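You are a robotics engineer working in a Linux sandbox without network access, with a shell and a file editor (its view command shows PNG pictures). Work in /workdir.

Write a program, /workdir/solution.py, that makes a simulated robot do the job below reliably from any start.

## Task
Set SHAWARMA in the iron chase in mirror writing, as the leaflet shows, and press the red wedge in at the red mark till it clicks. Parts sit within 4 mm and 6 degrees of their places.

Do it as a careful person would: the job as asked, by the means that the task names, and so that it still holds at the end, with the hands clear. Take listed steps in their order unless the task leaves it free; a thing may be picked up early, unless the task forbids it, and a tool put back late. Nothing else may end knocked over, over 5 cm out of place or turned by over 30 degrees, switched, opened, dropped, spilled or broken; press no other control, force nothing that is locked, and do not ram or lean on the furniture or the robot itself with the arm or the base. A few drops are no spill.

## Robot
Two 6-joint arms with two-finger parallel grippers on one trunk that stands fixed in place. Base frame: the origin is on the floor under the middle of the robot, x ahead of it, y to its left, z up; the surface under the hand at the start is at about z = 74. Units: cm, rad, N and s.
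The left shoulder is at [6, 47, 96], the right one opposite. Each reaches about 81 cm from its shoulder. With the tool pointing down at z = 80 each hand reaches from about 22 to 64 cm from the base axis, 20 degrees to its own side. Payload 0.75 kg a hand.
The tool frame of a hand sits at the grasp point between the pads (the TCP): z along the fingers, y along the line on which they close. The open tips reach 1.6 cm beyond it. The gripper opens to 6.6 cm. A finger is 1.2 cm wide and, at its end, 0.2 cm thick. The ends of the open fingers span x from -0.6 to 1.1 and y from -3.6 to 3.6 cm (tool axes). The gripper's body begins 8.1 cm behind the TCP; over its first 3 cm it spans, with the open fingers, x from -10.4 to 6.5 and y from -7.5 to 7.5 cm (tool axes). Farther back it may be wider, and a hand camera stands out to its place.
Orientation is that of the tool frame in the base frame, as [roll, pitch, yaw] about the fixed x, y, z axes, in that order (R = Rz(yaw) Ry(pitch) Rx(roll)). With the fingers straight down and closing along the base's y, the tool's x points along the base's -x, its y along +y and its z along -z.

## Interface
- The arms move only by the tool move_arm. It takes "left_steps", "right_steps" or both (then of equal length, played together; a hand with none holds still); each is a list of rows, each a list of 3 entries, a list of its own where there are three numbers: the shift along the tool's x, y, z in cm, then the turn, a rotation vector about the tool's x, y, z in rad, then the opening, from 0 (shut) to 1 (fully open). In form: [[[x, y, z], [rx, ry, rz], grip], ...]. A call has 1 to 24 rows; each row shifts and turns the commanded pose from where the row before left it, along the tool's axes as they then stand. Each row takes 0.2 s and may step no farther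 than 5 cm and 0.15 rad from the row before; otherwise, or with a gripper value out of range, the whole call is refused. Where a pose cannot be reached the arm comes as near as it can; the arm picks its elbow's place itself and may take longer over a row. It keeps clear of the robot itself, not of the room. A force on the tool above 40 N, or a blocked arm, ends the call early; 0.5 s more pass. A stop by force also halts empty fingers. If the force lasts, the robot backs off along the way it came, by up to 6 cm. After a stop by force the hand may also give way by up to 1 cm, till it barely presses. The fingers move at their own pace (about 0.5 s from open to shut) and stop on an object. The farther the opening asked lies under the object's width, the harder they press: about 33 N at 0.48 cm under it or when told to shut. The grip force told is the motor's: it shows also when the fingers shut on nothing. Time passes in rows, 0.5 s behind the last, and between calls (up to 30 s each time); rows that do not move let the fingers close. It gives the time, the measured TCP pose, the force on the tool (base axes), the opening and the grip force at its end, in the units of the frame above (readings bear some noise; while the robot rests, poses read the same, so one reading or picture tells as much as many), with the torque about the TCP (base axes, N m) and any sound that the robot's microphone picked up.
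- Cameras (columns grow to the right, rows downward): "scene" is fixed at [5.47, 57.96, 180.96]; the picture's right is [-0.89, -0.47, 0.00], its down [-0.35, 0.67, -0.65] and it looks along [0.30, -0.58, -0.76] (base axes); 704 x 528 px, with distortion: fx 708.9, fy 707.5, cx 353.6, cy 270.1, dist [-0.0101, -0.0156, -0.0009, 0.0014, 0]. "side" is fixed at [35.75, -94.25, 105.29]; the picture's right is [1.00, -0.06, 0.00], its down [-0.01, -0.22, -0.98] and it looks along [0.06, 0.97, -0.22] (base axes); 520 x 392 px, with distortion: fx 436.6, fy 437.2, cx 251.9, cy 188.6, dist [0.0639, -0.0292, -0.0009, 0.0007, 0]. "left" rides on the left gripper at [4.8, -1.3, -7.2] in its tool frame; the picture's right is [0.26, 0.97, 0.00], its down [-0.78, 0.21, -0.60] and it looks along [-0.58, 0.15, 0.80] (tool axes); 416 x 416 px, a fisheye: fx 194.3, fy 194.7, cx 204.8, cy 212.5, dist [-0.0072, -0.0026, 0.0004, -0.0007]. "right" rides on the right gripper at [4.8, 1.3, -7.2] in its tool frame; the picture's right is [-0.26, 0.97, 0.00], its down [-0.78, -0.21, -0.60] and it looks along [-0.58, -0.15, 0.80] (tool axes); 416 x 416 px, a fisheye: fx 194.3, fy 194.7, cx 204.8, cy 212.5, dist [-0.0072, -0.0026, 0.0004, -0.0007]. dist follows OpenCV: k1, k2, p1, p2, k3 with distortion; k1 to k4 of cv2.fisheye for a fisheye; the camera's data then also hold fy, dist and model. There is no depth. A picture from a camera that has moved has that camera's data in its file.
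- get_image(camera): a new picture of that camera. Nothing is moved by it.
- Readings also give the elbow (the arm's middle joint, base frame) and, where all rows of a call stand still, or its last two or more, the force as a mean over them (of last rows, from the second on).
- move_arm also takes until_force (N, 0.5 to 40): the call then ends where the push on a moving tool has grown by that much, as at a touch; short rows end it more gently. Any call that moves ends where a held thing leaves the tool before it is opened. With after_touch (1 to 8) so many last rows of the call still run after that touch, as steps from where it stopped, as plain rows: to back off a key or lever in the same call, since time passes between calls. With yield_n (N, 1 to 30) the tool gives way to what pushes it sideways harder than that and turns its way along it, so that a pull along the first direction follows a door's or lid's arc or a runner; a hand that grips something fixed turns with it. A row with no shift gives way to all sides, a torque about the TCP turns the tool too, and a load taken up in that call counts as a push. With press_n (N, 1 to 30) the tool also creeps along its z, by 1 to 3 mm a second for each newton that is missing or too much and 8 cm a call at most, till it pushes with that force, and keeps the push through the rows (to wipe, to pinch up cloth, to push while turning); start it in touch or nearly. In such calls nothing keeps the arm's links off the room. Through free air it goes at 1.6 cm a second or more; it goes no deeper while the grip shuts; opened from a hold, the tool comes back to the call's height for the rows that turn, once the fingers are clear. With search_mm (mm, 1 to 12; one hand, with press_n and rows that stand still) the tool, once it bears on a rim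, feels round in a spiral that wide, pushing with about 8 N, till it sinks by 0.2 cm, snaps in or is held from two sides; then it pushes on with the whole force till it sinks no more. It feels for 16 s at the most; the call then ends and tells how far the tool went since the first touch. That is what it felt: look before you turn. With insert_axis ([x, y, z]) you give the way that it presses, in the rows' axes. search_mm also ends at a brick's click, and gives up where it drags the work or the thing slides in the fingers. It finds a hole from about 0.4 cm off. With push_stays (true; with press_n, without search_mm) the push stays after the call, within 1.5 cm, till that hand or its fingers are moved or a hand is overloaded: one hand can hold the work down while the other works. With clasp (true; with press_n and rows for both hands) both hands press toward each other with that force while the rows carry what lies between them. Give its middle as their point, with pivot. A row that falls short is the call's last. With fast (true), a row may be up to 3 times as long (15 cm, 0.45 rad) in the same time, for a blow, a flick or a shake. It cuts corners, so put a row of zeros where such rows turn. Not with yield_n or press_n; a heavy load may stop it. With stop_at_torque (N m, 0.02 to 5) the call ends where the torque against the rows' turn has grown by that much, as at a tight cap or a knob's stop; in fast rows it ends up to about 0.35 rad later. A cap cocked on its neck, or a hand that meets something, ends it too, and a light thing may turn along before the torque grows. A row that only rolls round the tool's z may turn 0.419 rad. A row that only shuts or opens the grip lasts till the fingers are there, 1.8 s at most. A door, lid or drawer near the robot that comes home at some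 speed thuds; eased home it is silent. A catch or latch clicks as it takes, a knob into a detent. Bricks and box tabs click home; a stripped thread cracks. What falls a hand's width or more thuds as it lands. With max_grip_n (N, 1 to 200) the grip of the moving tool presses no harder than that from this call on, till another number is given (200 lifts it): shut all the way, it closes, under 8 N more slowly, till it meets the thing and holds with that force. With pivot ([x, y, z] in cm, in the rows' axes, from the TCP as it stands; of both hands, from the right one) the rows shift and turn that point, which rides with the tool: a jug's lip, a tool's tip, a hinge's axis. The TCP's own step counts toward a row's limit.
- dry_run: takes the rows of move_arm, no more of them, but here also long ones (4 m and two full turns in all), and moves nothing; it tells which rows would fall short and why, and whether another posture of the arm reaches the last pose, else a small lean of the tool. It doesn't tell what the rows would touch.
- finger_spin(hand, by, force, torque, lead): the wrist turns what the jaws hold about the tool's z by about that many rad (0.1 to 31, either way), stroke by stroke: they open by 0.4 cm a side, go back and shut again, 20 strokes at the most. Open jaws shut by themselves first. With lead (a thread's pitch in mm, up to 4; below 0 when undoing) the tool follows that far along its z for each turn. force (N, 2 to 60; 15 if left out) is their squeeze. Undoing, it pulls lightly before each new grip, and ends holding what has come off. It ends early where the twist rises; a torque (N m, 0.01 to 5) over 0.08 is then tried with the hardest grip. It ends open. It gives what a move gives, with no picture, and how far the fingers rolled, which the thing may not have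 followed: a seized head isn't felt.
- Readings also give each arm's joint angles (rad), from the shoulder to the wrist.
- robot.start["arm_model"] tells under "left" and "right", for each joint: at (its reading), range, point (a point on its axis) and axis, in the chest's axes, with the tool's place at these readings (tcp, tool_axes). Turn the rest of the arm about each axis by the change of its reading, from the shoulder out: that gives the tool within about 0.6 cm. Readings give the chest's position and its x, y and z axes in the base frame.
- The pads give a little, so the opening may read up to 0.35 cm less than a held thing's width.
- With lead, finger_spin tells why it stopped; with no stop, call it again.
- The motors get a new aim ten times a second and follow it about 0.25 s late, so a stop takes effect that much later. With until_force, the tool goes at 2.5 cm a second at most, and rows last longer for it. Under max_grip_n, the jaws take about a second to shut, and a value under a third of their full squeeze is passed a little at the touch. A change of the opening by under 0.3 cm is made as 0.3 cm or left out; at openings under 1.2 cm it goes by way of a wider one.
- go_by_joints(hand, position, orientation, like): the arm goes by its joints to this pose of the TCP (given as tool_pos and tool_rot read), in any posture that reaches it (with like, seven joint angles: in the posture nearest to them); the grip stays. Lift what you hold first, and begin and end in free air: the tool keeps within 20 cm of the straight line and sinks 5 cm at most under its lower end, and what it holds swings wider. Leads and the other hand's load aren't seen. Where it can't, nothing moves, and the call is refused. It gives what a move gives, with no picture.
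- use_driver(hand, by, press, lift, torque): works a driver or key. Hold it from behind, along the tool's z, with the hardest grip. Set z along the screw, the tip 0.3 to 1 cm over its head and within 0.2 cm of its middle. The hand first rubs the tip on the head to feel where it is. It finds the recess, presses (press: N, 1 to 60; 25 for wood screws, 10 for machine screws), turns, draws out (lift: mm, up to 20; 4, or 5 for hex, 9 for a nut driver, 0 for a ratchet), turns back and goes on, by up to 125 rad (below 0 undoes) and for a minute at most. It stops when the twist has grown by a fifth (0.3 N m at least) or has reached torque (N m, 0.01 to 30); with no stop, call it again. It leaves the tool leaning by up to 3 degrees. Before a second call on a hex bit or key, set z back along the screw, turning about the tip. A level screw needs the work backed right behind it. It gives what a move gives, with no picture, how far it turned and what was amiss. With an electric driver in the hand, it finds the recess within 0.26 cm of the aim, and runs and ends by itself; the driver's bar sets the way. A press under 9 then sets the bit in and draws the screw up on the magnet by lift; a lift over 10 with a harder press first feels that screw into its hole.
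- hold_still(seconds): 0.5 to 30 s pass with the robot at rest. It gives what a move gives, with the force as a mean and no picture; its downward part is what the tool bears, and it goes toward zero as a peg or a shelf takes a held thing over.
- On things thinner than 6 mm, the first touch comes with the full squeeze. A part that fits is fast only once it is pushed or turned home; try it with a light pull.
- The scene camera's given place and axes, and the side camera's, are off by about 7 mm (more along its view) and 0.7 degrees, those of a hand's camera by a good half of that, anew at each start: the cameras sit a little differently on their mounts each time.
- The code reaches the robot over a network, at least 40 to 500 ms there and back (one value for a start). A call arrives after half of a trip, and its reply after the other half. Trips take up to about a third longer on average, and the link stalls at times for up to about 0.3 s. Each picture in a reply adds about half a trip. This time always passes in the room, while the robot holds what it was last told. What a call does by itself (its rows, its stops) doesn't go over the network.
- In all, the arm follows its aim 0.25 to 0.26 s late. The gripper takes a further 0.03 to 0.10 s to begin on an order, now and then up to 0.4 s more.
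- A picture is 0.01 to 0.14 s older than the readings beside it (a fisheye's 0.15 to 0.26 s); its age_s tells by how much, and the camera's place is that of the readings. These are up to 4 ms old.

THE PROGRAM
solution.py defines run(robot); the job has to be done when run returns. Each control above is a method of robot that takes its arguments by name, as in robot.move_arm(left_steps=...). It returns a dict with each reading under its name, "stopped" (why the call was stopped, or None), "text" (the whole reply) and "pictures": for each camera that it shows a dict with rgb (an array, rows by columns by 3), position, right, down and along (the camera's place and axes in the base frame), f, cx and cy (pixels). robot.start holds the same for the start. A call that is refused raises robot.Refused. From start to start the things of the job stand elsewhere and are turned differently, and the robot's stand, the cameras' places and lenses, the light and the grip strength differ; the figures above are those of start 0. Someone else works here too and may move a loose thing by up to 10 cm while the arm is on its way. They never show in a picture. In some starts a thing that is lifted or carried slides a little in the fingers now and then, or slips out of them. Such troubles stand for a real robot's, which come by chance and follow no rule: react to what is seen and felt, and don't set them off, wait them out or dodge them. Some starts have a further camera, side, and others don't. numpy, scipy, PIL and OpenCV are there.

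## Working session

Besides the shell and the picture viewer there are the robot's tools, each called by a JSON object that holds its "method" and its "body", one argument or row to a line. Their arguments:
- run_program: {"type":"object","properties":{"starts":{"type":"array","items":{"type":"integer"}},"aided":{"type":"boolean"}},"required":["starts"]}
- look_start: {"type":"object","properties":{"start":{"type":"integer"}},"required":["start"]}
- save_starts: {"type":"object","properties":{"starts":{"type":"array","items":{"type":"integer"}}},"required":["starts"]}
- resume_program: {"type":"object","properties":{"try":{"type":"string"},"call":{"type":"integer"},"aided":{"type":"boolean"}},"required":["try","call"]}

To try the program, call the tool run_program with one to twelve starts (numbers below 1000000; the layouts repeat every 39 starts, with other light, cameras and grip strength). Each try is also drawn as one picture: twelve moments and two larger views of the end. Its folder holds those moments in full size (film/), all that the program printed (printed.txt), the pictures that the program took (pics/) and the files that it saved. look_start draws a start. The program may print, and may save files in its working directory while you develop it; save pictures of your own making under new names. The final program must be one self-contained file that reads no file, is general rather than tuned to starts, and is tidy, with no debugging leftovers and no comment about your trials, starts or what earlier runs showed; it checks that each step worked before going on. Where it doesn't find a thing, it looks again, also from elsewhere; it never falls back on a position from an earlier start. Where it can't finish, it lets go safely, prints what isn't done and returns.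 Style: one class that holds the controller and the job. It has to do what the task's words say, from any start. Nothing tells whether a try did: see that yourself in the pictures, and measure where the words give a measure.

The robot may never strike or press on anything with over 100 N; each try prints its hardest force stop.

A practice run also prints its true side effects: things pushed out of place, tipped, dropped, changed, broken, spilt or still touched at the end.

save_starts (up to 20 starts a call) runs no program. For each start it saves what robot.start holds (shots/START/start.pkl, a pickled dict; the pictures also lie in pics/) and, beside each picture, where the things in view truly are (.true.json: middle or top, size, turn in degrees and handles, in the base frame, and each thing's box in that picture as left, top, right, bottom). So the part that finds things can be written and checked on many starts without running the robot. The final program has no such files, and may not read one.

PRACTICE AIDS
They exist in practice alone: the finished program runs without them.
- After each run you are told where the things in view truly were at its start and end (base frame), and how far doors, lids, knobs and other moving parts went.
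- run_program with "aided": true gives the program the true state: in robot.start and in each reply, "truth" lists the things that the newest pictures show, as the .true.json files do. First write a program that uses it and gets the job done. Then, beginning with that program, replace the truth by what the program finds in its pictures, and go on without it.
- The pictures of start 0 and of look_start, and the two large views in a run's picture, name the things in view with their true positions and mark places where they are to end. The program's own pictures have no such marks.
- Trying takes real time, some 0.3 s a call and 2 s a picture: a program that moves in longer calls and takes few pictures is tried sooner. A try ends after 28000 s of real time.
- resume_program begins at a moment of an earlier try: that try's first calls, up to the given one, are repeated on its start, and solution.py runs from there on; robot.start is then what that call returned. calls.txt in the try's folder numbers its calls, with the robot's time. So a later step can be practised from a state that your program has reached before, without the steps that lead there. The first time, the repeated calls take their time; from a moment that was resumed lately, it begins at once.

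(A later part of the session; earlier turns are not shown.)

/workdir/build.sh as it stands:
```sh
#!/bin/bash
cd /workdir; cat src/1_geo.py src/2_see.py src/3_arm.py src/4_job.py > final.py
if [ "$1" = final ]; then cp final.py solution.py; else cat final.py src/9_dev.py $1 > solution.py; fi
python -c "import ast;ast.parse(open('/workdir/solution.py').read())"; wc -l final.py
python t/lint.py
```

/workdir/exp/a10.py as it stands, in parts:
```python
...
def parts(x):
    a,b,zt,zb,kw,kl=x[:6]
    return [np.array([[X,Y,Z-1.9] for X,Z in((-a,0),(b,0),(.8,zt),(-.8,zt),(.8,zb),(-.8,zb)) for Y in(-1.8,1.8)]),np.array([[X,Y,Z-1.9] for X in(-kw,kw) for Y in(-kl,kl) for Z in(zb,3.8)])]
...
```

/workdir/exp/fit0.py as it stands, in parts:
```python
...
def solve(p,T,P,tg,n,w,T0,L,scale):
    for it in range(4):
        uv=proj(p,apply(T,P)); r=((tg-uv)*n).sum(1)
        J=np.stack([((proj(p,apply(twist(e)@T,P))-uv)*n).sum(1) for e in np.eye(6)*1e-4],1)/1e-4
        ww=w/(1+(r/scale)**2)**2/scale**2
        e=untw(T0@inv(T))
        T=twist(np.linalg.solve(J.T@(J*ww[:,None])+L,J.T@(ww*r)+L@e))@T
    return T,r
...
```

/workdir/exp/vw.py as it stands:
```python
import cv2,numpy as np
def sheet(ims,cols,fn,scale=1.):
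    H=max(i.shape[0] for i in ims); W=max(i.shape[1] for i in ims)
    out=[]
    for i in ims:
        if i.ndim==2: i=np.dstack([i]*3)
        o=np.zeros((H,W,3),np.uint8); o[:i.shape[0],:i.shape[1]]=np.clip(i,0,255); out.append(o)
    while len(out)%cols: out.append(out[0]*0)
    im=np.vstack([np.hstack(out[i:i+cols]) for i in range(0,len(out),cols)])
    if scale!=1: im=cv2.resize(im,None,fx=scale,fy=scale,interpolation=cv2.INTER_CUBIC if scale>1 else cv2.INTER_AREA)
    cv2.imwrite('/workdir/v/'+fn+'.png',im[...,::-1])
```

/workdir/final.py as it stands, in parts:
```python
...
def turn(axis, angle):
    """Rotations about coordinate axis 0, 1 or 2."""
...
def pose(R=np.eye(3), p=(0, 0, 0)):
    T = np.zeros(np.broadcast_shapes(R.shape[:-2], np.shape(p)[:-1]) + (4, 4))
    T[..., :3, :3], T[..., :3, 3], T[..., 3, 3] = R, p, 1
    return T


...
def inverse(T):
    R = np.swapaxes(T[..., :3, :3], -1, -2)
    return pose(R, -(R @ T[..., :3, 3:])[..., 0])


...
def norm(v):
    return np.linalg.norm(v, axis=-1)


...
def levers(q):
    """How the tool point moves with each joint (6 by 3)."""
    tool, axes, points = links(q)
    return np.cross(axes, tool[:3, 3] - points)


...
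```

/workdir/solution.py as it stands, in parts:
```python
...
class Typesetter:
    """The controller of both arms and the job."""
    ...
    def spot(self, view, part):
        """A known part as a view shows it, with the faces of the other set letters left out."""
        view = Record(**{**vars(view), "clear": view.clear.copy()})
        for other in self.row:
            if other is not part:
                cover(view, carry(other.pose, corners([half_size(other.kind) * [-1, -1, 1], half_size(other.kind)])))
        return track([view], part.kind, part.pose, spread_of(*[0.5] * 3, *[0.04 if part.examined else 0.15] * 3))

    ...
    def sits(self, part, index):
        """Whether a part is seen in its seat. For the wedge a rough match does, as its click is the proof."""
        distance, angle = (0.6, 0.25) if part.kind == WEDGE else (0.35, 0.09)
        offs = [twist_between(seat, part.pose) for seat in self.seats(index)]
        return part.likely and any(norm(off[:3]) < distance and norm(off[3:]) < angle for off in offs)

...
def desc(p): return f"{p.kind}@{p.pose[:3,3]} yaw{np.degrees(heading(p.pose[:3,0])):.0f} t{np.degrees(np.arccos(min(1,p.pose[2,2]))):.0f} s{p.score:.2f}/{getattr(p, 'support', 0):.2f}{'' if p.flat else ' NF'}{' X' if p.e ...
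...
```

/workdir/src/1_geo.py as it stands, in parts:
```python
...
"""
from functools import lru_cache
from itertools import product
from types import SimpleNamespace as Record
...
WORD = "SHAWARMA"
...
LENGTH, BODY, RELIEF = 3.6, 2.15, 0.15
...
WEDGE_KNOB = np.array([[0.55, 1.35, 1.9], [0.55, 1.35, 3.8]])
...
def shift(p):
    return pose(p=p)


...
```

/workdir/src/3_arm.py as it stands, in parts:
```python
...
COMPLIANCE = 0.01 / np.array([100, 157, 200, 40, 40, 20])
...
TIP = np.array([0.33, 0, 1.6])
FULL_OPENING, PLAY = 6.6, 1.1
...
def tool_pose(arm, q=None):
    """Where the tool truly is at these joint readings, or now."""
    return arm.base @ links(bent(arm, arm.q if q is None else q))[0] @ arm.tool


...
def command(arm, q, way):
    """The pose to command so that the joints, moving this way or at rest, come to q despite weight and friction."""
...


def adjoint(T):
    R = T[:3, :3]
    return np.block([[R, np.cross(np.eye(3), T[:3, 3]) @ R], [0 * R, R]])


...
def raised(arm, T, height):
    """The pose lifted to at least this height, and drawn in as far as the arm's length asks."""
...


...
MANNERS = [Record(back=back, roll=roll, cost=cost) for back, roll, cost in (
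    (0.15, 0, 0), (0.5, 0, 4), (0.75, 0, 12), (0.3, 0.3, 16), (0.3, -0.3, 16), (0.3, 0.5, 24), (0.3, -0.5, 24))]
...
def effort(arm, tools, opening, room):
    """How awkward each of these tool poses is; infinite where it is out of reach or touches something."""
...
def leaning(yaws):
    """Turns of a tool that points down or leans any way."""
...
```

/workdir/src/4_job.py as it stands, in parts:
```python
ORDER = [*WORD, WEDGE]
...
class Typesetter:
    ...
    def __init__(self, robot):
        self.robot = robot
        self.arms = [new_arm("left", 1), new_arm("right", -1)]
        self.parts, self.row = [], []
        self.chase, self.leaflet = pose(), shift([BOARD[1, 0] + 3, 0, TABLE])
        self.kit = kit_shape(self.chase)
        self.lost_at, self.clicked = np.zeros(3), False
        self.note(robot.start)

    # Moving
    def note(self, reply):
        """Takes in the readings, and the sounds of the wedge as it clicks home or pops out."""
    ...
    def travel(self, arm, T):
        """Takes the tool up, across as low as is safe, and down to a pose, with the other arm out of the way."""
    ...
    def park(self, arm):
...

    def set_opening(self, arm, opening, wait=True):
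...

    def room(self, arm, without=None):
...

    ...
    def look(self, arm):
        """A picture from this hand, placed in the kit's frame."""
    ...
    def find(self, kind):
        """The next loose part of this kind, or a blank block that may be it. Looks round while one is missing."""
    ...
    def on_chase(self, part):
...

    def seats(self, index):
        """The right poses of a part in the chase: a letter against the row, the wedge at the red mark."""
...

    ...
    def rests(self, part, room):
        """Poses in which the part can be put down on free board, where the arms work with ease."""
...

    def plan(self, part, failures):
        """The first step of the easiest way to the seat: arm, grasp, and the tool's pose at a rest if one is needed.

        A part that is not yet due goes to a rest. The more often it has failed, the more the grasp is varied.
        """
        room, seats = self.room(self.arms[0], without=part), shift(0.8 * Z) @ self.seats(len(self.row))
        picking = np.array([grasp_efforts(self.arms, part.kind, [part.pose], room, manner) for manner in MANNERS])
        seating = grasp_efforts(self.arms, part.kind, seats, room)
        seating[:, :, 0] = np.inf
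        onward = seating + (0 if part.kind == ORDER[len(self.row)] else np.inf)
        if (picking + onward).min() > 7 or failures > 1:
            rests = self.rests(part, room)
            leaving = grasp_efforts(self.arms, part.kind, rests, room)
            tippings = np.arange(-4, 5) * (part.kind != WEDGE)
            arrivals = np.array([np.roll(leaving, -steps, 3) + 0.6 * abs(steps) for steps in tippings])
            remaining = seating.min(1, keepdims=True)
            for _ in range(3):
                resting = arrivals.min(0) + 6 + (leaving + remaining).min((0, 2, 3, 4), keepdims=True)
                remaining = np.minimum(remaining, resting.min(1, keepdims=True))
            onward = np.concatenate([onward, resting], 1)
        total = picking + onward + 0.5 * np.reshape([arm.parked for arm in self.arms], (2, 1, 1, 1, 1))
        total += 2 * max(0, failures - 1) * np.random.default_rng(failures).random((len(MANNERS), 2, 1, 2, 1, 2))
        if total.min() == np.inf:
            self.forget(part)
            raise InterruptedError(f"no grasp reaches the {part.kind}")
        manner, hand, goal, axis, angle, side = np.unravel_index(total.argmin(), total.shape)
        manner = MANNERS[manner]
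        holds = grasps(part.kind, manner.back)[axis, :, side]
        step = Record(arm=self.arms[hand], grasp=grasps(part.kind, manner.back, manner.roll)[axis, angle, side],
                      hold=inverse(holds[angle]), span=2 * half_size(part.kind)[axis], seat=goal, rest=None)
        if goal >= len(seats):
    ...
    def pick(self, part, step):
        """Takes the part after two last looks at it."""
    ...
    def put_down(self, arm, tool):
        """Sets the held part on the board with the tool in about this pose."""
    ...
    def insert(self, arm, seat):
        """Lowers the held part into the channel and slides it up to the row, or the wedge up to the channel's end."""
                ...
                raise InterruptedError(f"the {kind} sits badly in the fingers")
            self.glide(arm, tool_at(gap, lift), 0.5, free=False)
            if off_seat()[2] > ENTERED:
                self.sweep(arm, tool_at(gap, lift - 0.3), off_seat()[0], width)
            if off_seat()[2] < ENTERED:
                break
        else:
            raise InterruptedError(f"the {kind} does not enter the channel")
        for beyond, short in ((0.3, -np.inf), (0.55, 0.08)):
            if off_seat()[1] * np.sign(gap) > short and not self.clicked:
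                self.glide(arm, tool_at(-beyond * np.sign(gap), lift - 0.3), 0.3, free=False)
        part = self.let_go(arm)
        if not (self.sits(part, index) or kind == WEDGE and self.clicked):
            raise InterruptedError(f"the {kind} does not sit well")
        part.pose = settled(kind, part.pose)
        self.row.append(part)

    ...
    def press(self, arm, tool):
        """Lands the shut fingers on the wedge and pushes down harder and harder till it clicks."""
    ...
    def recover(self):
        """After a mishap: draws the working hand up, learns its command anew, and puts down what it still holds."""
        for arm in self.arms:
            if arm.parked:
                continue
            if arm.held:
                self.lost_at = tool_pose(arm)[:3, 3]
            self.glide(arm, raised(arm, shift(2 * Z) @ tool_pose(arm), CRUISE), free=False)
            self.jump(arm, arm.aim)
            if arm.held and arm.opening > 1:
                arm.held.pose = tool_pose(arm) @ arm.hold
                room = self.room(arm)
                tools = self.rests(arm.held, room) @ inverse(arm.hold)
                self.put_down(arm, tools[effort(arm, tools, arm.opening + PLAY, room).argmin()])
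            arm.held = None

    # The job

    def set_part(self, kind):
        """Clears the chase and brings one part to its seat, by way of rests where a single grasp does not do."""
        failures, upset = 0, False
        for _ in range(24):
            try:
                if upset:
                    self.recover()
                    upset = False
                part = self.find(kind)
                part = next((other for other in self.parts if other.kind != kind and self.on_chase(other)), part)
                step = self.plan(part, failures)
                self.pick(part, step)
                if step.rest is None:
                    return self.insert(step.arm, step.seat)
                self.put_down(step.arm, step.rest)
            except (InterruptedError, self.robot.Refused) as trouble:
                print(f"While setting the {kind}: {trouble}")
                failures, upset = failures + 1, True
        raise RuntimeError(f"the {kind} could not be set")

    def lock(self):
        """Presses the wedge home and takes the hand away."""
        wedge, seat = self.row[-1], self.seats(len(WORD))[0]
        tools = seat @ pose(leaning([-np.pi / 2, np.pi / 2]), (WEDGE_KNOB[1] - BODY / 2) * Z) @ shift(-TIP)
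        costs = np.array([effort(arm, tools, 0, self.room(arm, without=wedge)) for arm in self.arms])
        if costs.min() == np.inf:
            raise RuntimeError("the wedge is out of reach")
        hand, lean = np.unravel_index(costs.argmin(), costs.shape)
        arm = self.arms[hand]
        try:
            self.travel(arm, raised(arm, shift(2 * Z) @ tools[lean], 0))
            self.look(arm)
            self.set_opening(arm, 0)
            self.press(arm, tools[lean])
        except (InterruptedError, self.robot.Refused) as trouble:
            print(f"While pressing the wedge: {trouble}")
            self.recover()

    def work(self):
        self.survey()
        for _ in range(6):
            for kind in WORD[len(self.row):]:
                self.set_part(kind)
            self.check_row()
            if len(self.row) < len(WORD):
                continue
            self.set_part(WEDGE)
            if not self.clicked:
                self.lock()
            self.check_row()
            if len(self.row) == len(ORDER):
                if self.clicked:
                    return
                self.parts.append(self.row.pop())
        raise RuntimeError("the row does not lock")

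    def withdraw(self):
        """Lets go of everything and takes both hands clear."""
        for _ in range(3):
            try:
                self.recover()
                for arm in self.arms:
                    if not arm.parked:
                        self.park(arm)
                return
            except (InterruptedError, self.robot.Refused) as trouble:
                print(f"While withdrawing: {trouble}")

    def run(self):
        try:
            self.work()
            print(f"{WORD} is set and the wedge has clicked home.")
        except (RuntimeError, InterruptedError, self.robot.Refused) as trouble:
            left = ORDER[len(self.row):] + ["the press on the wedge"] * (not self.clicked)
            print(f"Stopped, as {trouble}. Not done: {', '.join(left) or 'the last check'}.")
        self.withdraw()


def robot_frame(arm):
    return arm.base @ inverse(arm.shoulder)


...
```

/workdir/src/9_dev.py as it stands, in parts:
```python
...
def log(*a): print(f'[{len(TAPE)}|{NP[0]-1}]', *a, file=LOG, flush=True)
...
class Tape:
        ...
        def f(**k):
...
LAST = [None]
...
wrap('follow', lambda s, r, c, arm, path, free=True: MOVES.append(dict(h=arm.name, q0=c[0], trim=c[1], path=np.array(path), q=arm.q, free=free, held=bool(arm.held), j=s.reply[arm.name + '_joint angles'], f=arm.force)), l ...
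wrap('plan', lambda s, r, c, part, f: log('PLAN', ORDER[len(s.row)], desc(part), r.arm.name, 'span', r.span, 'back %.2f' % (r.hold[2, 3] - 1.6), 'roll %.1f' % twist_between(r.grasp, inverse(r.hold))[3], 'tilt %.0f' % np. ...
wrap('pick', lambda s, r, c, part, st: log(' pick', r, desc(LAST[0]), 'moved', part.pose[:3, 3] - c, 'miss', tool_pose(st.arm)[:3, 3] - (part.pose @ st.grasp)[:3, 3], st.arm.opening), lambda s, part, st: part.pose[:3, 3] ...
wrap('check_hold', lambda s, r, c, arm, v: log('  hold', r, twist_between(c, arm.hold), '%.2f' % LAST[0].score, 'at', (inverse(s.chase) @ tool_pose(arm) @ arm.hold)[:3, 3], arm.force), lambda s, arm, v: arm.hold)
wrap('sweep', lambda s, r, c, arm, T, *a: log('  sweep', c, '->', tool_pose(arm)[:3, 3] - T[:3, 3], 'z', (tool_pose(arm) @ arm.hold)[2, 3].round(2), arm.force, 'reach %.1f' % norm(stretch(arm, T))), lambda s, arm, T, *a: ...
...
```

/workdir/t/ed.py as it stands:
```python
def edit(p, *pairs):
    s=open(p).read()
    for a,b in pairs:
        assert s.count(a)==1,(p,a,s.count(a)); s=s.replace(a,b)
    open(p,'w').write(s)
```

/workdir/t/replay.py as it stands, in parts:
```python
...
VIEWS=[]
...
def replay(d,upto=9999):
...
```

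```bash
cd /workdir && python - <<'E'
exec(open('t/ed.py').read())
edit('src/3_arm.py',
('''def adjoint(T):''','''def stiffness(arm, direction):
    """The force that holds the tool 1 cm off its command in this direction."""
    lever = levers(arm.q)
    return norm(np.linalg.solve(lever.T * COMPLIANCE @ lever, direction))


def adjoint(T):'''))
edit('src/4_job.py',
('''        for beyond, short in ((0.3, -np.inf), (0.55, 0.08)):
''','''        push = np.clip(2.5 / stiffness(arm, Y), 0.12, 0.3)
        for beyond, short in ((push, -np.inf), (1.8 * push, 0.08)):
'''),
('''                room = self.room(arm)
                tools = self.rests(arm.held, room) @ inverse(arm.hold)
                self.put_down(arm, tools[effort(arm, tools, arm.opening + PLAY, room).argmin()])
''','''                room, tippings = self.room(arm), np.arange(-18, 18) * np.pi / 18
                holds = pose(turn(1, tippings) @ arm.hold[:3, :3], arm.hold[:3, 3])
                tools = self.rests(arm.held, room)[:, None] @ inverse(holds)
                costs = effort(arm, tools, arm.opening + PLAY, room) + 15 * abs(tippings)
                self.put_down(arm, tools[np.unravel_index(costs.argmin(), costs.shape)])
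'''))
edit('src/9_dev.py',("'%.2f' % LAST[0].score, 'at'","'at'"))
E
./build.sh; cat t/mkresume.py; cat t/r7.py | head -30
```

```text
1399 final.py
"""mkresume.py RUN UPTO codefile : dev build whose run() adopts the job state of RUN after UPTO calls and runs the code (job is s)"""
import os,sys,base64,subprocess,zlib
run_,upto,code=sys.argv[1],int(sys.argv[2]),open(sys.argv[3]).read()
cache=f'/workdir/t/state_{run_}_{upto}.b64'
if not os.path.exists(cache):
    os.environ['SRC']=f'/workdir/runs/{run_}/solution.py'
    exec(open('/workdir/t/replay.py').read())
    s,V=replay(run_,upto)
    st={k:v for k,v in s.__dict__.items() if k not in('robot','reply','kit')}
    open(cache,'w').write(base64.b64encode(zlib.compress(pickle.dumps(st))).decode())
body='\n'.join('        '+l for l in code.split('\n'))
open('/tmp/extra.py','w').write(f'''
import base64, zlib
def work(s):
        s.__dict__.update(pickle.loads(zlib.decompress(base64.b64decode("{open(cache).read()}")))); s.kit = kit_shape(s.chase)
        fresh = new_arm("left", 1)
        for a in s.arms:
            for k, v in fresh.__dict__.items(): a.__dict__.setdefault(k, v)
        s.note(s.robot.start); L, R = s.arms
        for a in s.arms:
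            if not a.parked: a.grip = min(1, a.opening / 6.6) if not a.held else 0; s.jump(a, shift(0.5 * Z) @ command(a, a.q, 0))
{body}
Typesetter.work = work
''')
subprocess.run(['/workdir/build.sh','/tmp/extra.py'])
exec(open('t/replay.py').read())
ims=[]
for run,idx in zip(sys.argv[1::2],sys.argv[2::2]):
  for i,v,k,T,sc,who,g,a in pickle.load(open(f't/close_{run}.pkl','rb')):
    if i in eval(idx): ims.append(overlay(v,part_shape(k),T,half=60,size=400,txt=f'{i} {sc:.2f}'))
sheet(ims,4,'s')
```

```bash
cd /workdir && cat > t/l1.py <<'E'
import os,sys; run_=sys.argv[1]; os.environ['SRC']=f'/workdir/runs/{run_}/solution.py'
exec(open('t/replay.py').read())
_p=Typesetter.press
def pr(s,arm,tool):
    p=s.spot(VIEWS[-1],s.row[-1]); print(run_,desc(p),s.sits(p,8)); raise KeyboardInterrupt
Typesetter.press=pr
replay(run_)
E
ls -d runs/02[01]* | sed 's/runs.//' | xargs -P2 -n1 timeout 200 python t/l1.py 2>&1 | grep wedge@
```

```text
020_start11 wedge@[ 0.04 10.52  2.31] yaw-91 t0 s1.09/0.97 True
020_start1 wedge@[-0.02 10.51  2.3 ] yaw-90 t0 s1.01/0.90 True
020_start16 wedge@[ 0.02 10.53  2.31] yaw89 t0 s1.10/0.98 True
020_start17 wedge@[ 0.02 10.54  2.31] yaw89 t0 s1.09/0.97 True
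020_start18 wedge@[ 0.01 10.46  2.31] yaw-90 t0 s1.03/0.92 True
020_start7 wedge@[ 0.05 10.51  2.31] yaw91 t0 s1.04/0.93 True
021_start23 wedge@[-0.03 10.49  2.3 ] yaw-90 t0 s1.06/0.95 True
021_start25 wedge@[-0.06 10.53  2.3 ] yaw-90 t0 s1.09/0.97 True
021_start30 wedge@[-0.02 10.52  2.3 ] yaw-91 t0 s1.09/0.97 True
```

```bash
cd /workdir && grep -h TEXT runs/01[2-9]*/log.txt runs/02*/log.txt | sed 's/^[^ ]* //; s/[0-9.]\+/N/g' | sort | uniq -c | sort -rn | cut -c1-250 | head -20; grep -l thud runs/*/log.txt; python - <<'E'
exec(open('t/ed.py').read())
s=open('src/4_job.py').read()
a=s.index('    # The job\n'); b=s.index('def robot_frame(arm):')
s=s[:a]+'''    # The job

    def persist(self, doing, action, tries=4):
        """Does a step of the job; after each mishap it clears up and tries again."""
        for failures in range(tries):
            self.failures = failures
            try:
                if failures:
                    self.recover()
                return action()
            except (InterruptedError, self.robot.Refused) as trouble:
                print(f"While {doing}: {trouble}")
        raise RuntimeError(f"{doing} keeps failing")

    def set_next(self):
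        """Clears the chase and brings the next part to its seat, by way of rests where a single grasp does not do."""
        kind = ORDER[len(self.row)]
        for _ in range(8):
            part = self.find(kind)
            part = next((other for other in self.parts if other.kind != kind and self.on_chase(other)), part)
            step = self.plan(part)
            self.pick(part, step)
            if step.rest is None:
                return self.insert(step.arm, step.seat)
            self.put_down(step.arm, step.rest)
        raise InterruptedError(f"the {kind} comes no nearer to its seat")

    def fill_row(self, count):
        while len(self.row) < count:
            self.persist(f"setting the {ORDER[len(self.row)]}", self.set_next, 16)

    def lock(self):
        """Presses the wedge home, if it stands in its seat and has not clicked yet."""
        if self.clicked:
            return
        wedge, seat = self.row[-1], self.seats(len(WORD))[0]
        tools = seat @ pose(leaning([-np.pi / 2, np.pi / 2]), (WEDGE_KNOB[1] - BODY / 2) * Z) @ shift(-TIP)
        costs = np.array([effort(arm, tools, 0, self.room(arm, without=wedge)) for arm in self.arms])
        if costs.min() == np.inf:
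            raise RuntimeError("the wedge is out of reach")
        hand, lean = np.unravel_index(costs.argmin(), costs.shape)
        arm = self.arms[hand]
        self.set_opening(arm, FULL_OPENING, wait=False)
        self.travel(arm, raised(arm, shift(2 * Z) @ tools[lean], 0))
        if self.sits(self.spot(self.look(arm), wedge), len(WORD)):
            self.set_opening(arm, 0)
            self.press(arm, tools[lean])

    def work(self):
        self.persist("looking round", self.survey)
        for _ in range(6):
            self.fill_row(len(WORD))
            self.persist("checking the row", self.check_row)
            if len(self.row) < len(WORD):
                continue
            self.fill_row(len(ORDER))
            self.persist("pressing the wedge", self.lock)
            self.persist("checking the row", self.check_row)
            if len(self.row) == len(ORDER):
                if self.clicked:
                    return
                self.parts.append(self.row.pop())
        raise RuntimeError("the row does not lock")

    def withdraw(self):
        """Lets go of everything and takes both hands clear."""
        self.recover()
        for arm in self.arms:
            if not arm.parked:
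                self.park(arm)

    def run(self):
        try:
            self.work()
            print(f"{WORD} is set and the wedge has clicked home.")
        except RuntimeError as trouble:
            left = ORDER[len(self.row):] + ["the press on the wedge"] * (not self.clicked)
            print(f"Stopped, as {trouble}. Not done: {', '.join(left) or 'the last check'}.")
        finally:
            with suppress(RuntimeError):
                self.persist("withdrawing", self.withdraw)


'''+s[b:]
open('src/4_job.py','w').write(s)
edit('src/4_job.py',
("    def plan(self, part, failures):","    def plan(self, part):"),
("> 7 or failures > 1:","> 7 or self.failures > 1:"),
("        total += 2 * max(0, failures - 1) * np.random.default_rng(failures).random((len(MANNERS), 2, 1, 2, 1, 2))\n",
 "        variation = np.random.default_rng(self.failures).random((len(MANNERS), 2, 1, 2, 1, 2))\n        total += 2 * max(0, self.failures - 1) * variation\n"),
('''        self.lost_at, self.clicked = np.zeros(3), False
        self.note(robot.start)
''','''        self.lost_at, self.clicked, self.failures = np.zeros(3), False, 0
        self.note(robot.start)
        for arm in self.arms:
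            arm.aim = command(arm, arm.q, 0)
'''))
edit('src/1_geo.py',("from functools import lru_cache\n","from contextlib import suppress\nfrom functools import lru_cache\n"))
edit('src/9_dev.py',("lambda s, r, c, part, f: log('PLAN'","lambda s, r, c, part: log('PLAN'"))
E
cat > t/inject.py <<'E'

RNG = [None]; P_STOP, P_DROP = 0.02, 0.2
_send, _follow = Typesetter.send, Typesetter.follow
def rng(s):
    if RNG[0] is None: RNG[0] = np.random.default_rng(int(abs(sum(s.robot.start['left_tool_pos'])) * 100))
    return RNG[0]
def send(s, arm, aims):
    _send(s, arm, aims)
    if rng(s).random() < P_STOP:
        where = [f.name for f in traceback.extract_stack() if f.name not in ('g', 'send', 'follow')][-3:]
        log('INJECT stop', where); raise InterruptedError('test stop ' + where[-2] + '/' + where[-1])
def follow(s, arm, path, free=True):
    if arm.held and 'travel' in [f.name for f in traceback.extract_stack()[-3:]] and rng(s).random() < P_DROP:
        n = max(2, int(len(path) * rng(s).random())); _follow(s, arm, path[:n], False)
        log('INJECT drop', arm.held.kind, tool_pose(arm)[:3, 3])
        for arm.grip in (min(1, (arm.opening + .6) / 6.6), 0.0): _send(s, arm, [arm.aim] * 3)
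        raise InterruptedError('test drop')
    _follow(s, arm, path, free)
Typesetter.send, Typesetter.follow = send, follow
E
./build.sh t/inject.py
```

```text
     41 TEXT ['heard: snap']
     31 TEXT ['every row is in reach']
     12 TEXT ["left hand out of reach, approached as far as the arm can: row N (row N: the arm would meet the robot's body; short by N cm and N rad)"]
     11 TEXT ['left hand out of reach, approached as far as the arm can: row N (row N: joint N at its end (N is at the shoulder); short by N cm and N rad)']
     10 TEXT ["left hand would fall short: row N (row N: the arm would meet the robot's body; short by N cm and N rad; no clear posture reaches the last pose from here)"]
      5 TEXT ["left hand would fall short: row N (row N: the arm would meet the robot's body; short by N cm and N rad; no clear posture reaches the last pose from here; it does with the tool turned by [-N, N, N] rad about the base axes)"]
      4 TEXT ['stopped in row N (left hand): the force on the tool passed its limit at N N (the readings are from after the stop); the commanded pose is now the measured one']
      3 TEXT ["left hand would fall short: row N (row N: the arm would meet the robot's body; short by N cm and N rad; no clear posture reaches the last pose from here; it does with the tool turned by [N, N, N] rad about the base axes)"]
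      1 TEXT ['heard: pop']
      1 TEXT ["stopped in row N (left hand): the arm was blocked (hand on the robot's body); the commanded pose is now the measured one"]
1406 final.py
```

{"method": "run_program", "body": {
  "starts": [20,31,5,9,12,38],
  "aided": true
}}

```text
start 20: the program ran to its end; ended at 950 s after 424 calls; force stops 0; side effects: none; picture: runs/022_start20/film.png
truly, at the start (base frame, cm): letter s block middle [49.4, 20.6, 76.3], turned -123.0 degrees; letter h block middle [37.0, -26.1, 76.3], turned -31.0 degrees; letter a block middle [49.3, -27.9, 76.3], turned -46.0 degrees; letter w block middle [34.0, 15.5, 76.3], turned -156.0 degrees; letter a block middle [51.8, -4.9, 76.3], turned -77.0 degrees; letter r block middle [30.7, -8.7, 76.3], turned -4.0 degrees; letter m block middle [24.2, -33.8, 76.3], turned -30.0 degrees; letter a block middle [33.4, 26.5, 76.3], turned -67.0 degrees; red wedge middle [48.3, -36.5, 75.9], turned 14.0 degrees; iron chase middle [38.5, -3.0, 76.3], turned -90.0 degrees; type kit board middle [35.5, -3.0, 74.6], turned -90.0 degrees; letter e block middle [25.5, -3.0, 76.3], turned -85.0 degrees; letter n block middle [43.0, 23.0, 76.3], turned -97.0 degrees; type leaflet middle [70.2, -5.4, 87.3], turned -94.0 degrees
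truly, at the end (base frame, cm): letter s block middle [38.5, -13.4, 77.5], turned -90.0 degrees; letter h block middle [38.5, -11.2, 77.5], turned -90.0 degrees; letter a block middle [38.5, -2.7, 77.5], turned -90.0 degrees; letter w block middle [38.5, -5.7, 77.5], turned -90.0 degrees; letter a block middle [38.5, -8.7, 77.5], turned -90.0 degrees; letter r block middle [38.5, -0.3, 77.5], turned -90.0 degrees; letter m block middle [38.5, 2.3, 77.5], turned -90.0 degrees; letter a block middle [38.6, 5.1, 77.5], turned -90.0 degrees; red wedge middle [38.5, 7.5, 78.3], turned -89.0 degrees; blue tape gun middle [34.9, 57.9, 76.9], turned 10.0 degrees; address label middle [53.0, 71.5, 81.5], turned -90.0 degrees; letter n block middle [43.0, 23.0, 76.3], turned -97.0 degrees; label feeder middle [55.6, 71.5, 77.7], turned -90.0 degrees; order carton right wall middle [33.0, 86.0, 74.4], turned to 2.0 degrees (shut 90.0, open 0.0); order carton right bottom flap middle [24.5, 86.0, 74.4], turned to -0.0 degrees (shut 90.0, open 0.0)
truly, parts that move: order carton right wall turns from 90 (shut) to 0 (open) degrees: 2 at the start, 2 to 2 on the way, 2 at the end; order carton right bottom flap turns from 90 (shut) to 0 (open) degrees: -0 at the start, -0 to -0 on the way, -0 at the end; order carton right top flap turns from 90 (shut) to 0 (open) degrees: -0 at the start, -0 to -0 on the way, -0 at the end
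While looking round: test stop view_from/travel
While setting the S: test drop
While setting the H: test drop
While setting the H: test stop pick/glide
While setting the W: test stop pick/travel
While setting the M: test stop insert/travel
While setting the M: test stop recover/glide
While setting the M: test stop put_down/glide
While setting the A: test drop
While setting the A: test drop
While setting the A: test stop view_from/travel
While checking the row: test stop park/travel
While setting the wedge: test drop
While setting the wedge: test stop pick/travel
While setting the wedge: test drop
SHAWARMA is set and the wedge has clicked home.

start 31: the program ran to its end; ended at 1169 s after 484 calls; force stops 0; side effects: none; picture: runs/022_start31/film.png
truly, at the start (base frame, cm): letter s block middle [35.9, 13.9, 76.3], turned -164.0 degrees; letter h block middle [22.9, -10.1, 76.3], turned 39.0 degrees; letter a block middle [47.2, -26.9, 76.3], turned -37.0 degrees; letter w block middle [49.1, 10.1, 76.3], turned 23.0 degrees; letter a block middle [53.5, -8.8, 76.0], turned -66.0 degrees; letter r block middle [49.0, -16.6, 76.3], turned -179.0 degrees; letter m block middle [31.7, -29.9, 76.3], turned -63.0 degrees; letter a block middle [19.8, 2.5, 76.3], turned -64.0 degrees; red wedge middle [42.0, -38.2, 74.8], turned 96.0 degrees; iron chase middle [38.5, -3.0, 76.3], turned -90.0 degrees; type kit board middle [35.5, -3.0, 74.6], turned -90.0 degrees; letter e block middle [25.5, -3.0, 76.3], turned -85.0 degrees; letter n block middle [43.0, 23.0, 76.3], turned -97.0 degrees; type leaflet middle [69.7, -7.7, 87.3], turned -83.0 degrees
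truly, at the end (base frame, cm): letter s block middle [38.5, -13.4, 77.5], turned -90.0 degrees; letter h block middle [38.5, -11.2, 77.5], turned 90.0 degrees; letter a block middle [38.5, 5.1, 77.5], turned -90.0 degrees; letter w block middle [38.5, -5.7, 77.5], turned -90.0 degrees; letter a block middle [38.5, -8.7, 77.5], turned -90.0 degrees; letter r block middle [38.5, -0.3, 77.5], turned -90.0 degrees; letter m block middle [38.5, 2.3, 77.5], turned -90.0 degrees; letter a block middle [38.5, -2.7, 77.5], turned -90.0 degrees; red wedge middle [38.5, 7.5, 78.3], turned 90.0 degrees; blue tape gun middle [34.9, 57.9, 76.9], turned 10.0 degrees; address label middle [53.0, 71.5, 81.5], turned -90.0 degrees; letter n block middle [43.0, 23.0, 76.3], turned -97.0 degrees; label feeder middle [55.6, 71.5, 77.7], turned -90.0 degrees; order carton right wall middle [33.0, 86.0, 74.4], turned to 2.0 degrees (shut 90.0, open 0.0); order carton right top flap middle [41.5, 86.0, 74.4], turned to -0.0 degrees (shut 90.0, open 0.0)
truly, parts that move: order carton right wall turns from 90 (shut) to 0 (open) degrees: 2 at the start, 2 to 2 on the way, 2 at the end; order carton right bottom flap turns from 90 (shut) to 0 (open) degrees: -0 at the start, -0 to -0 on the way, -0 at the end; order carton right top flap turns from 90 (shut) to 0 (open) degrees: -0 at the start, -0 to -0 on the way, -0 at the end
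While setting the W: test drop
solution.py:1414: RuntimeWarning: invalid value encountered in arccos
  def desc(p): return f"{p.kind}@{p.pose[:3,3]} yaw{np.degrees(heading(p.pose[:3,0])):.0f} t{np.degrees(np.arccos(min(1,p.pose[2,2]))):.0f} s{p.score:.2f}/{getattr(p, 'support', 0):.2f}{'' if p.flat else ' NF'}{' X' if p.examined else ''}"
While setting the R: test stop insert/glide
While setting the M: test drop
While setting the M: test drop
While setting the A: test drop
While setting the A: test stop view_from/travel
While setting the A: test stop insert/travel
SHAWARMA is set and the wedge has clicked home.

start 5: the program ran to its end; ended at 641 s after 265 calls; force stops 0; side effects: none; picture: runs/022_start5/film.png
truly, at the start (base frame, cm): letter s block middle [38.8, 30.1, 75.1], turned 81.0 degrees; letter h block middle [54.2, -22.4, 75.7], turned 87.0 degrees; letter a block middle [43.7, -28.9, 76.3], turned -173.0 degrees; letter w block middle [34.1, 16.9, 76.3], turned 70.0 degrees; letter a block middle [51.0, 19.9, 76.3], turned -65.0 degrees; letter r block middle [34.4, -33.2, 76.3], turned -125.0 degrees; letter m block middle [49.2, -0.6, 76.3], turned 149.0 degrees; letter a block middle [22.5, 4.3, 76.3], turned 90.0 degrees; red wedge middle [46.3, -17.4, 77.1], turned -127.0 degrees; iron chase middle [38.5, -3.0, 76.3], turned -90.0 degrees; type kit board middle [35.5, -3.0, 74.6], turned -90.0 degrees; letter e block middle [25.5, -3.0, 76.3], turned -85.0 degrees; letter n block middle [43.0, 23.0, 76.3], turned -97.0 degrees; type leaflet middle [72.0, -7.6, 87.3], turned -92.0 degrees
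truly, at the end (base frame, cm): letter s block middle [38.5, -13.4, 77.5], turned 90.0 degrees; letter h block middle [38.5, -11.2, 77.5], turned 90.0 degrees; letter a block middle [38.6, -8.7, 77.5], turned -90.0 degrees; letter w block middle [38.6, -5.7, 77.5], turned -90.0 degrees; letter a block middle [38.6, 5.1, 77.5], turned -90.0 degrees; letter r block middle [38.5, -0.3, 77.5], turned -90.0 degrees; letter m block middle [38.5, 2.3, 77.5], turned -90.0 degrees; letter a block middle [38.5, -2.7, 77.5], turned -90.0 degrees; red wedge middle [38.5, 7.5, 78.3], turned -91.0 degrees; blue tape gun middle [34.9, 57.9, 76.9], turned 10.0 degrees; address label middle [53.0, 71.5, 81.5], turned -90.0 degrees; letter n block middle [43.0, 23.0, 76.3], turned -97.0 degrees; label feeder middle [55.6, 71.5, 77.7], turned -90.0 degrees; order carton right wall middle [33.0, 86.0, 74.4], turned to 2.0 degrees (shut 90.0, open 0.0); order carton right bottom flap middle [24.5, 86.0, 74.4], turned to -0.0 degrees (shut 90.0, open 0.0); order carton right top flap middle [41.5, 86.0, 74.4], turned to -0.0 degrees (shut 90.0, open 0.0)
truly, parts that move: order carton right wall turns from 90 (shut) to 0 (open) degrees: 2 at the start, 2 to 2 on the way, 2 at the end; order carton right bottom flap turns from 90 (shut) to 0 (open) degrees: -0 at the start, -0 to -0 on the way, -0 at the end; order carton right top flap turns from 90 (shut) to 0 (open) degrees: -0 at the start, -0 to -0 on the way, -0 at the end
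While setting the A: test stop let_go/glide
SHAWARMA is set and the wedge has clicked home.

start 9: the program ran to its end; ended at 722 s after 306 calls; force stops 0; side effects: none; picture: runs/022_start9/film.png
truly, at the start (base frame, cm): letter s block middle [49.5, 0.0, 76.3], turned -174.0 degrees; letter h block middle [20.2, 5.2, 76.3], turned 153.0 degrees; letter a block middle [47.6, -18.0, 76.3], turned -14.0 degrees; letter w block middle [30.2, 15.0, 76.3], turned 80.0 degrees; letter a block middle [20.8, 23.9, 76.3], turned -14.0 degrees; letter r block middle [31.4, -31.7, 76.3], turned -29.0 degrees; letter m block middle [22.8, -20.2, 76.3], turned 73.0 degrees; letter a block middle [21.2, 14.3, 76.3], turned 108.0 degrees; red wedge middle [44.4, -25.7, 77.1], turned -109.0 degrees; iron chase middle [38.5, -3.0, 76.3], turned -90.0 degrees; type kit board middle [35.5, -3.0, 74.6], turned -90.0 degrees; letter e block middle [25.5, -3.0, 76.3], turned -85.0 degrees; letter n block middle [43.0, 23.0, 76.3], turned -97.0 degrees; type leaflet middle [72.5, -12.6, 87.3], turned -90.0 degrees
truly, at the end (base frame, cm): letter s block middle [38.5, -13.4, 77.5], turned -90.0 degrees; letter h block middle [38.5, -11.2, 77.5], turned -90.0 degrees; letter a block middle [38.5, -8.7, 77.5], turned -90.0 degrees; letter w block middle [38.5, -5.7, 77.5], turned -90.0 degrees; letter a block middle [38.5, 5.1, 77.5], turned -90.0 degrees; letter r block middle [38.5, -0.3, 77.5], turned -90.0 degrees; letter m block middle [38.6, 2.3, 77.5], turned -90.0 degrees; letter a block middle [38.5, -2.7, 77.5], turned -90.0 degrees; red wedge middle [38.5, 7.5, 78.3], turned 89.0 degrees; blue tape gun middle [34.9, 57.9, 76.9],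 turned 10.0 degrees; address label middle [53.0, 71.5, 81.5], turned -90.0 degrees; letter n block middle [43.0, 23.0, 76.3], turned -97.0 degrees; label feeder middle [55.6, 71.5, 77.7], turned -90.0 degrees; order carton right wall middle [33.0, 86.0, 74.4], turned to 2.0 degrees (shut 90.0, open 0.0); order carton right bottom flap middle [24.5, 86.0, 74.4], turned to -0.0 degrees (shut 90.0, open 0.0); order carton right top flap middle [41.5, 86.0, 74.4], turned to -0.0 degrees (shut 90.0, open 0.0)
truly, parts that move: order carton right wall turns from 90 (shut) to 0 (open) degrees: 2 at the start, 2 to 2 on the way, 2 at the end; order carton right bottom flap turns from 90 (shut) to 0 (open) degrees: -0 at the start, -0 to -0 on the way, -0 at the end; order carton right top flap turns from 90 (shut) to 0 (open) degrees: -0 at the start, -0 to -0 on the way, -0 at the end
While setting the W: test drop
solution.py:1414: RuntimeWarning: invalid value encountered in arccos
  def desc(p): return f"{p.kind}@{p.pose[:3,3]} yaw{np.degrees(heading(p.pose[:3,0])):.0f} t{np.degrees(np.arccos(min(1,p.pose[2,2]))):.0f} s{p.score:.2f}/{getattr(p, 'support', 0):.2f}{'' if p.flat else ' NF'}{' X' if p.examined else ''}"
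While pressing the wedge: test stop press/glide
SHAWARMA is set and the wedge has clicked home.

start 12: the program ran to its end; ended at 1425 s after 585 calls; force stops 0; side effects: none; picture: runs/022_start12/film.png
truly, at the start (base frame, cm): letter s block middle [28.7, 17.7, 76.3], turned 175.0 degrees; letter h block middle [31.9, 4.4, 76.3], turned 119.0 degrees; letter a block middle [57.5, 3.5, 76.3], turned 175.0 degrees; letter w block middle [37.2, -28.4, 76.3], turned 134.0 degrees; letter a block middle [39.5, 7.8, 76.3], turned 104.0 degrees; letter r block middle [31.2, -10.5, 76.3], turned -173.0 degrees; letter m block middle [56.4, -16.1, 76.3], turned 27.0 degrees; letter a block middle [40.5, 14.1, 76.3], turned -108.0 degrees; red wedge middle [50.8, -26.9, 77.1], turned -179.0 degrees; letter e block middle [35.5, -3.0, 76.3], turned -85.0 degrees; iron chase middle [48.5, -3.0, 76.3], turned -90.0 degrees; type kit board middle [45.5, -3.0, 74.6], turned -90.0 degrees; letter n block middle [53.0, 23.0, 76.3], turned -97.0 degrees
truly, at the end (base frame, cm): letter s block middle [48.5, -13.4, 77.5], turned 90.0 degrees; letter h block middle [48.5, -11.2, 77.5], turned 90.0 degrees; letter a block middle [48.5, -8.7, 77.5], turned -90.0 degrees; letter w block middle [48.5, -5.7, 77.5], turned -90.0 degrees; letter a block middle [48.5, -2.7, 77.5], turned -90.0 degrees; letter r block middle [48.5, -0.3, 77.5], turned -90.0 degrees; letter m block middle [48.5, 2.3, 77.5], turned -90.0 degrees; letter a block middle [48.5, 5.1, 77.5], turned -90.0 degrees; red wedge middle [48.5, 7.5, 78.3], turned 90.0 degrees; blue tape gun middle [44.9, 57.9, 76.9], turned 10.0 degrees; letter n block middle [53.0, 23.0,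 76.3], turned -97.0 degrees; address label middle [63.0, 71.5, 81.5], turned -90.0 degrees; order carton right bottom flap middle [34.5, 86.0, 74.4], turned to -0.0 degrees (shut 90.0, open 0.0); order carton right wall middle [43.0, 86.0, 74.4], turned to 2.0 degrees (shut 90.0, open 0.0)
truly, parts that move: order carton right bottom flap turns from 90 (shut) to 0 (open) degrees: -0 at the start, -0 to -0 on the way, -0 at the end; order carton right wall turns from 90 (shut) to 0 (open) degrees: 2 at the start, 2 to 2 on the way, 2 at the end
While looking round: test stop view_from/travel
While looking round: test stop survey/meet_kit
While setting the S: test drop
While setting the W: test stop let_go/set_opening
While setting the A: test stop pick/glide
While setting the A: test drop
While setting the A: test stop view_from/travel
While setting the A: test drop
While setting the A: test stop view_from/travel
While setting the A: test drop
While setting the R: test stop pick/travel
While setting the R: test stop insert/travel
While setting the A: test drop
SHAWARMA is set and the wedge has clicked home.

start 38: the program ran to its end; ended at 977 s after 436 calls; force stops 0; side effects: none; picture: runs/022_start38/film.png
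truly, at the start (base frame, cm): letter s block middle [27.3, 18.9, 76.3], turned -155.0 degrees; letter h block middle [24.2, -18.2, 76.3], turned -161.0 degrees; letter a block middle [42.1, -32.7, 76.3], turned -31.0 degrees; letter w block middle [32.3, 9.8, 76.3], turned 113.0 degrees; letter a block middle [43.9, 25.9, 75.3], turned -131.0 degrees; letter r block middle [52.9, -41.4, 75.8], turned -11.0 degrees; letter m block middle [36.1, -27.9, 76.3], turned 71.0 degrees; letter a block middle [55.7, 16.3, 76.3], turned 160.0 degrees; red wedge middle [52.0, -12.9, 77.1], turned 32.0 degrees; letter n block middle [48.0, 18.0, 76.3], turned -97.0 degrees; iron chase middle [43.5, -8.0, 76.3], turned -90.0 degrees; type kit board middle [40.5, -8.0, 74.6], turned -90.0 degrees; letter e block middle [30.5, -8.0, 76.3], turned -85.0 degrees; type leaflet middle [75.2, -7.9, 87.3], turned -95.0 degrees
truly, at the end (base frame, cm): letter s block middle [43.6, -18.4, 77.5], turned 90.0 degrees; letter h block middle [43.5, -16.2, 77.5], turned 90.0 degrees; letter a block middle [43.5, -7.7, 77.5], turned -90.0 degrees; letter w block middle [43.5, -10.7, 77.5], turned -90.0 degrees; letter a block middle [43.5, -13.7, 77.5], turned -90.0 degrees; letter r block middle [43.5, -5.3, 77.5], turned -90.0 degrees; letter m block middle [43.5, -2.7, 77.5], turned -90.0 degrees; letter a block middle [43.5, 0.1, 77.5], turned -90.0 degrees; red wedge middle [43.5, 2.5, 78.3], turned 89.0 degrees; blue tape gun middle [39.9, 52.9, 76.9], turned 10.0 degrees; address label middle [58.0, 66.5, 81.5], turned -90.0 degrees; order carton right bottom flap middle [29.5, 81.0, 74.4], turned to -0.0 degrees (shut 90.0, open 0.0); order carton right wall middle [38.0, 81.0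, 74.4], turned to 2.0 degrees (shut 90.0, open 0.0); label feeder middle [60.6, 66.5, 77.7], turned -90.0 degrees; order carton back bottom flap middle [29.1, 84.5, 75.1], turned to 0.0 degrees (shut 90.0, open 0.0); order carton right top flap middle [46.5, 81.0, 74.4], turned to -0.0 degrees (shut 90.0, open 0.0)
truly, parts that move: order carton right bottom flap turns from 90 (shut) to 0 (open) degrees: -0 at the start, -0 to -0 on the way, -0 at the end; order carton right wall turns from 90 (shut) to 0 (open) degrees: 2 at the start, 2 to 2 on the way, 2 at the end; order carton back bottom flap turns from 90 (shut) to 0 (open) degrees: 0 at the start, 0 to 0 on the way, 0 at the end; order carton right top flap turns from 90 (shut) to 0 (open) degrees: -0 at the start, -0 to -0 on the way, -0 at the end; order carton back wall turns from 90 (shut) to 0 (open) degrees: 178 at the start, 178 to 178 on the way, 178 at the end
While setting the A: test stop view_from/travel
While setting the A: test stop recover/glide
While setting the A: test stop let_go/set_opening
While setting the A: test stop pick/set_opening
While setting the A: test drop
While setting the R: test drop
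While setting the wedge: test drop
While pressing the wedge: test stop press/glide
SHAWARMA is set and the wedge has clicked home.
```

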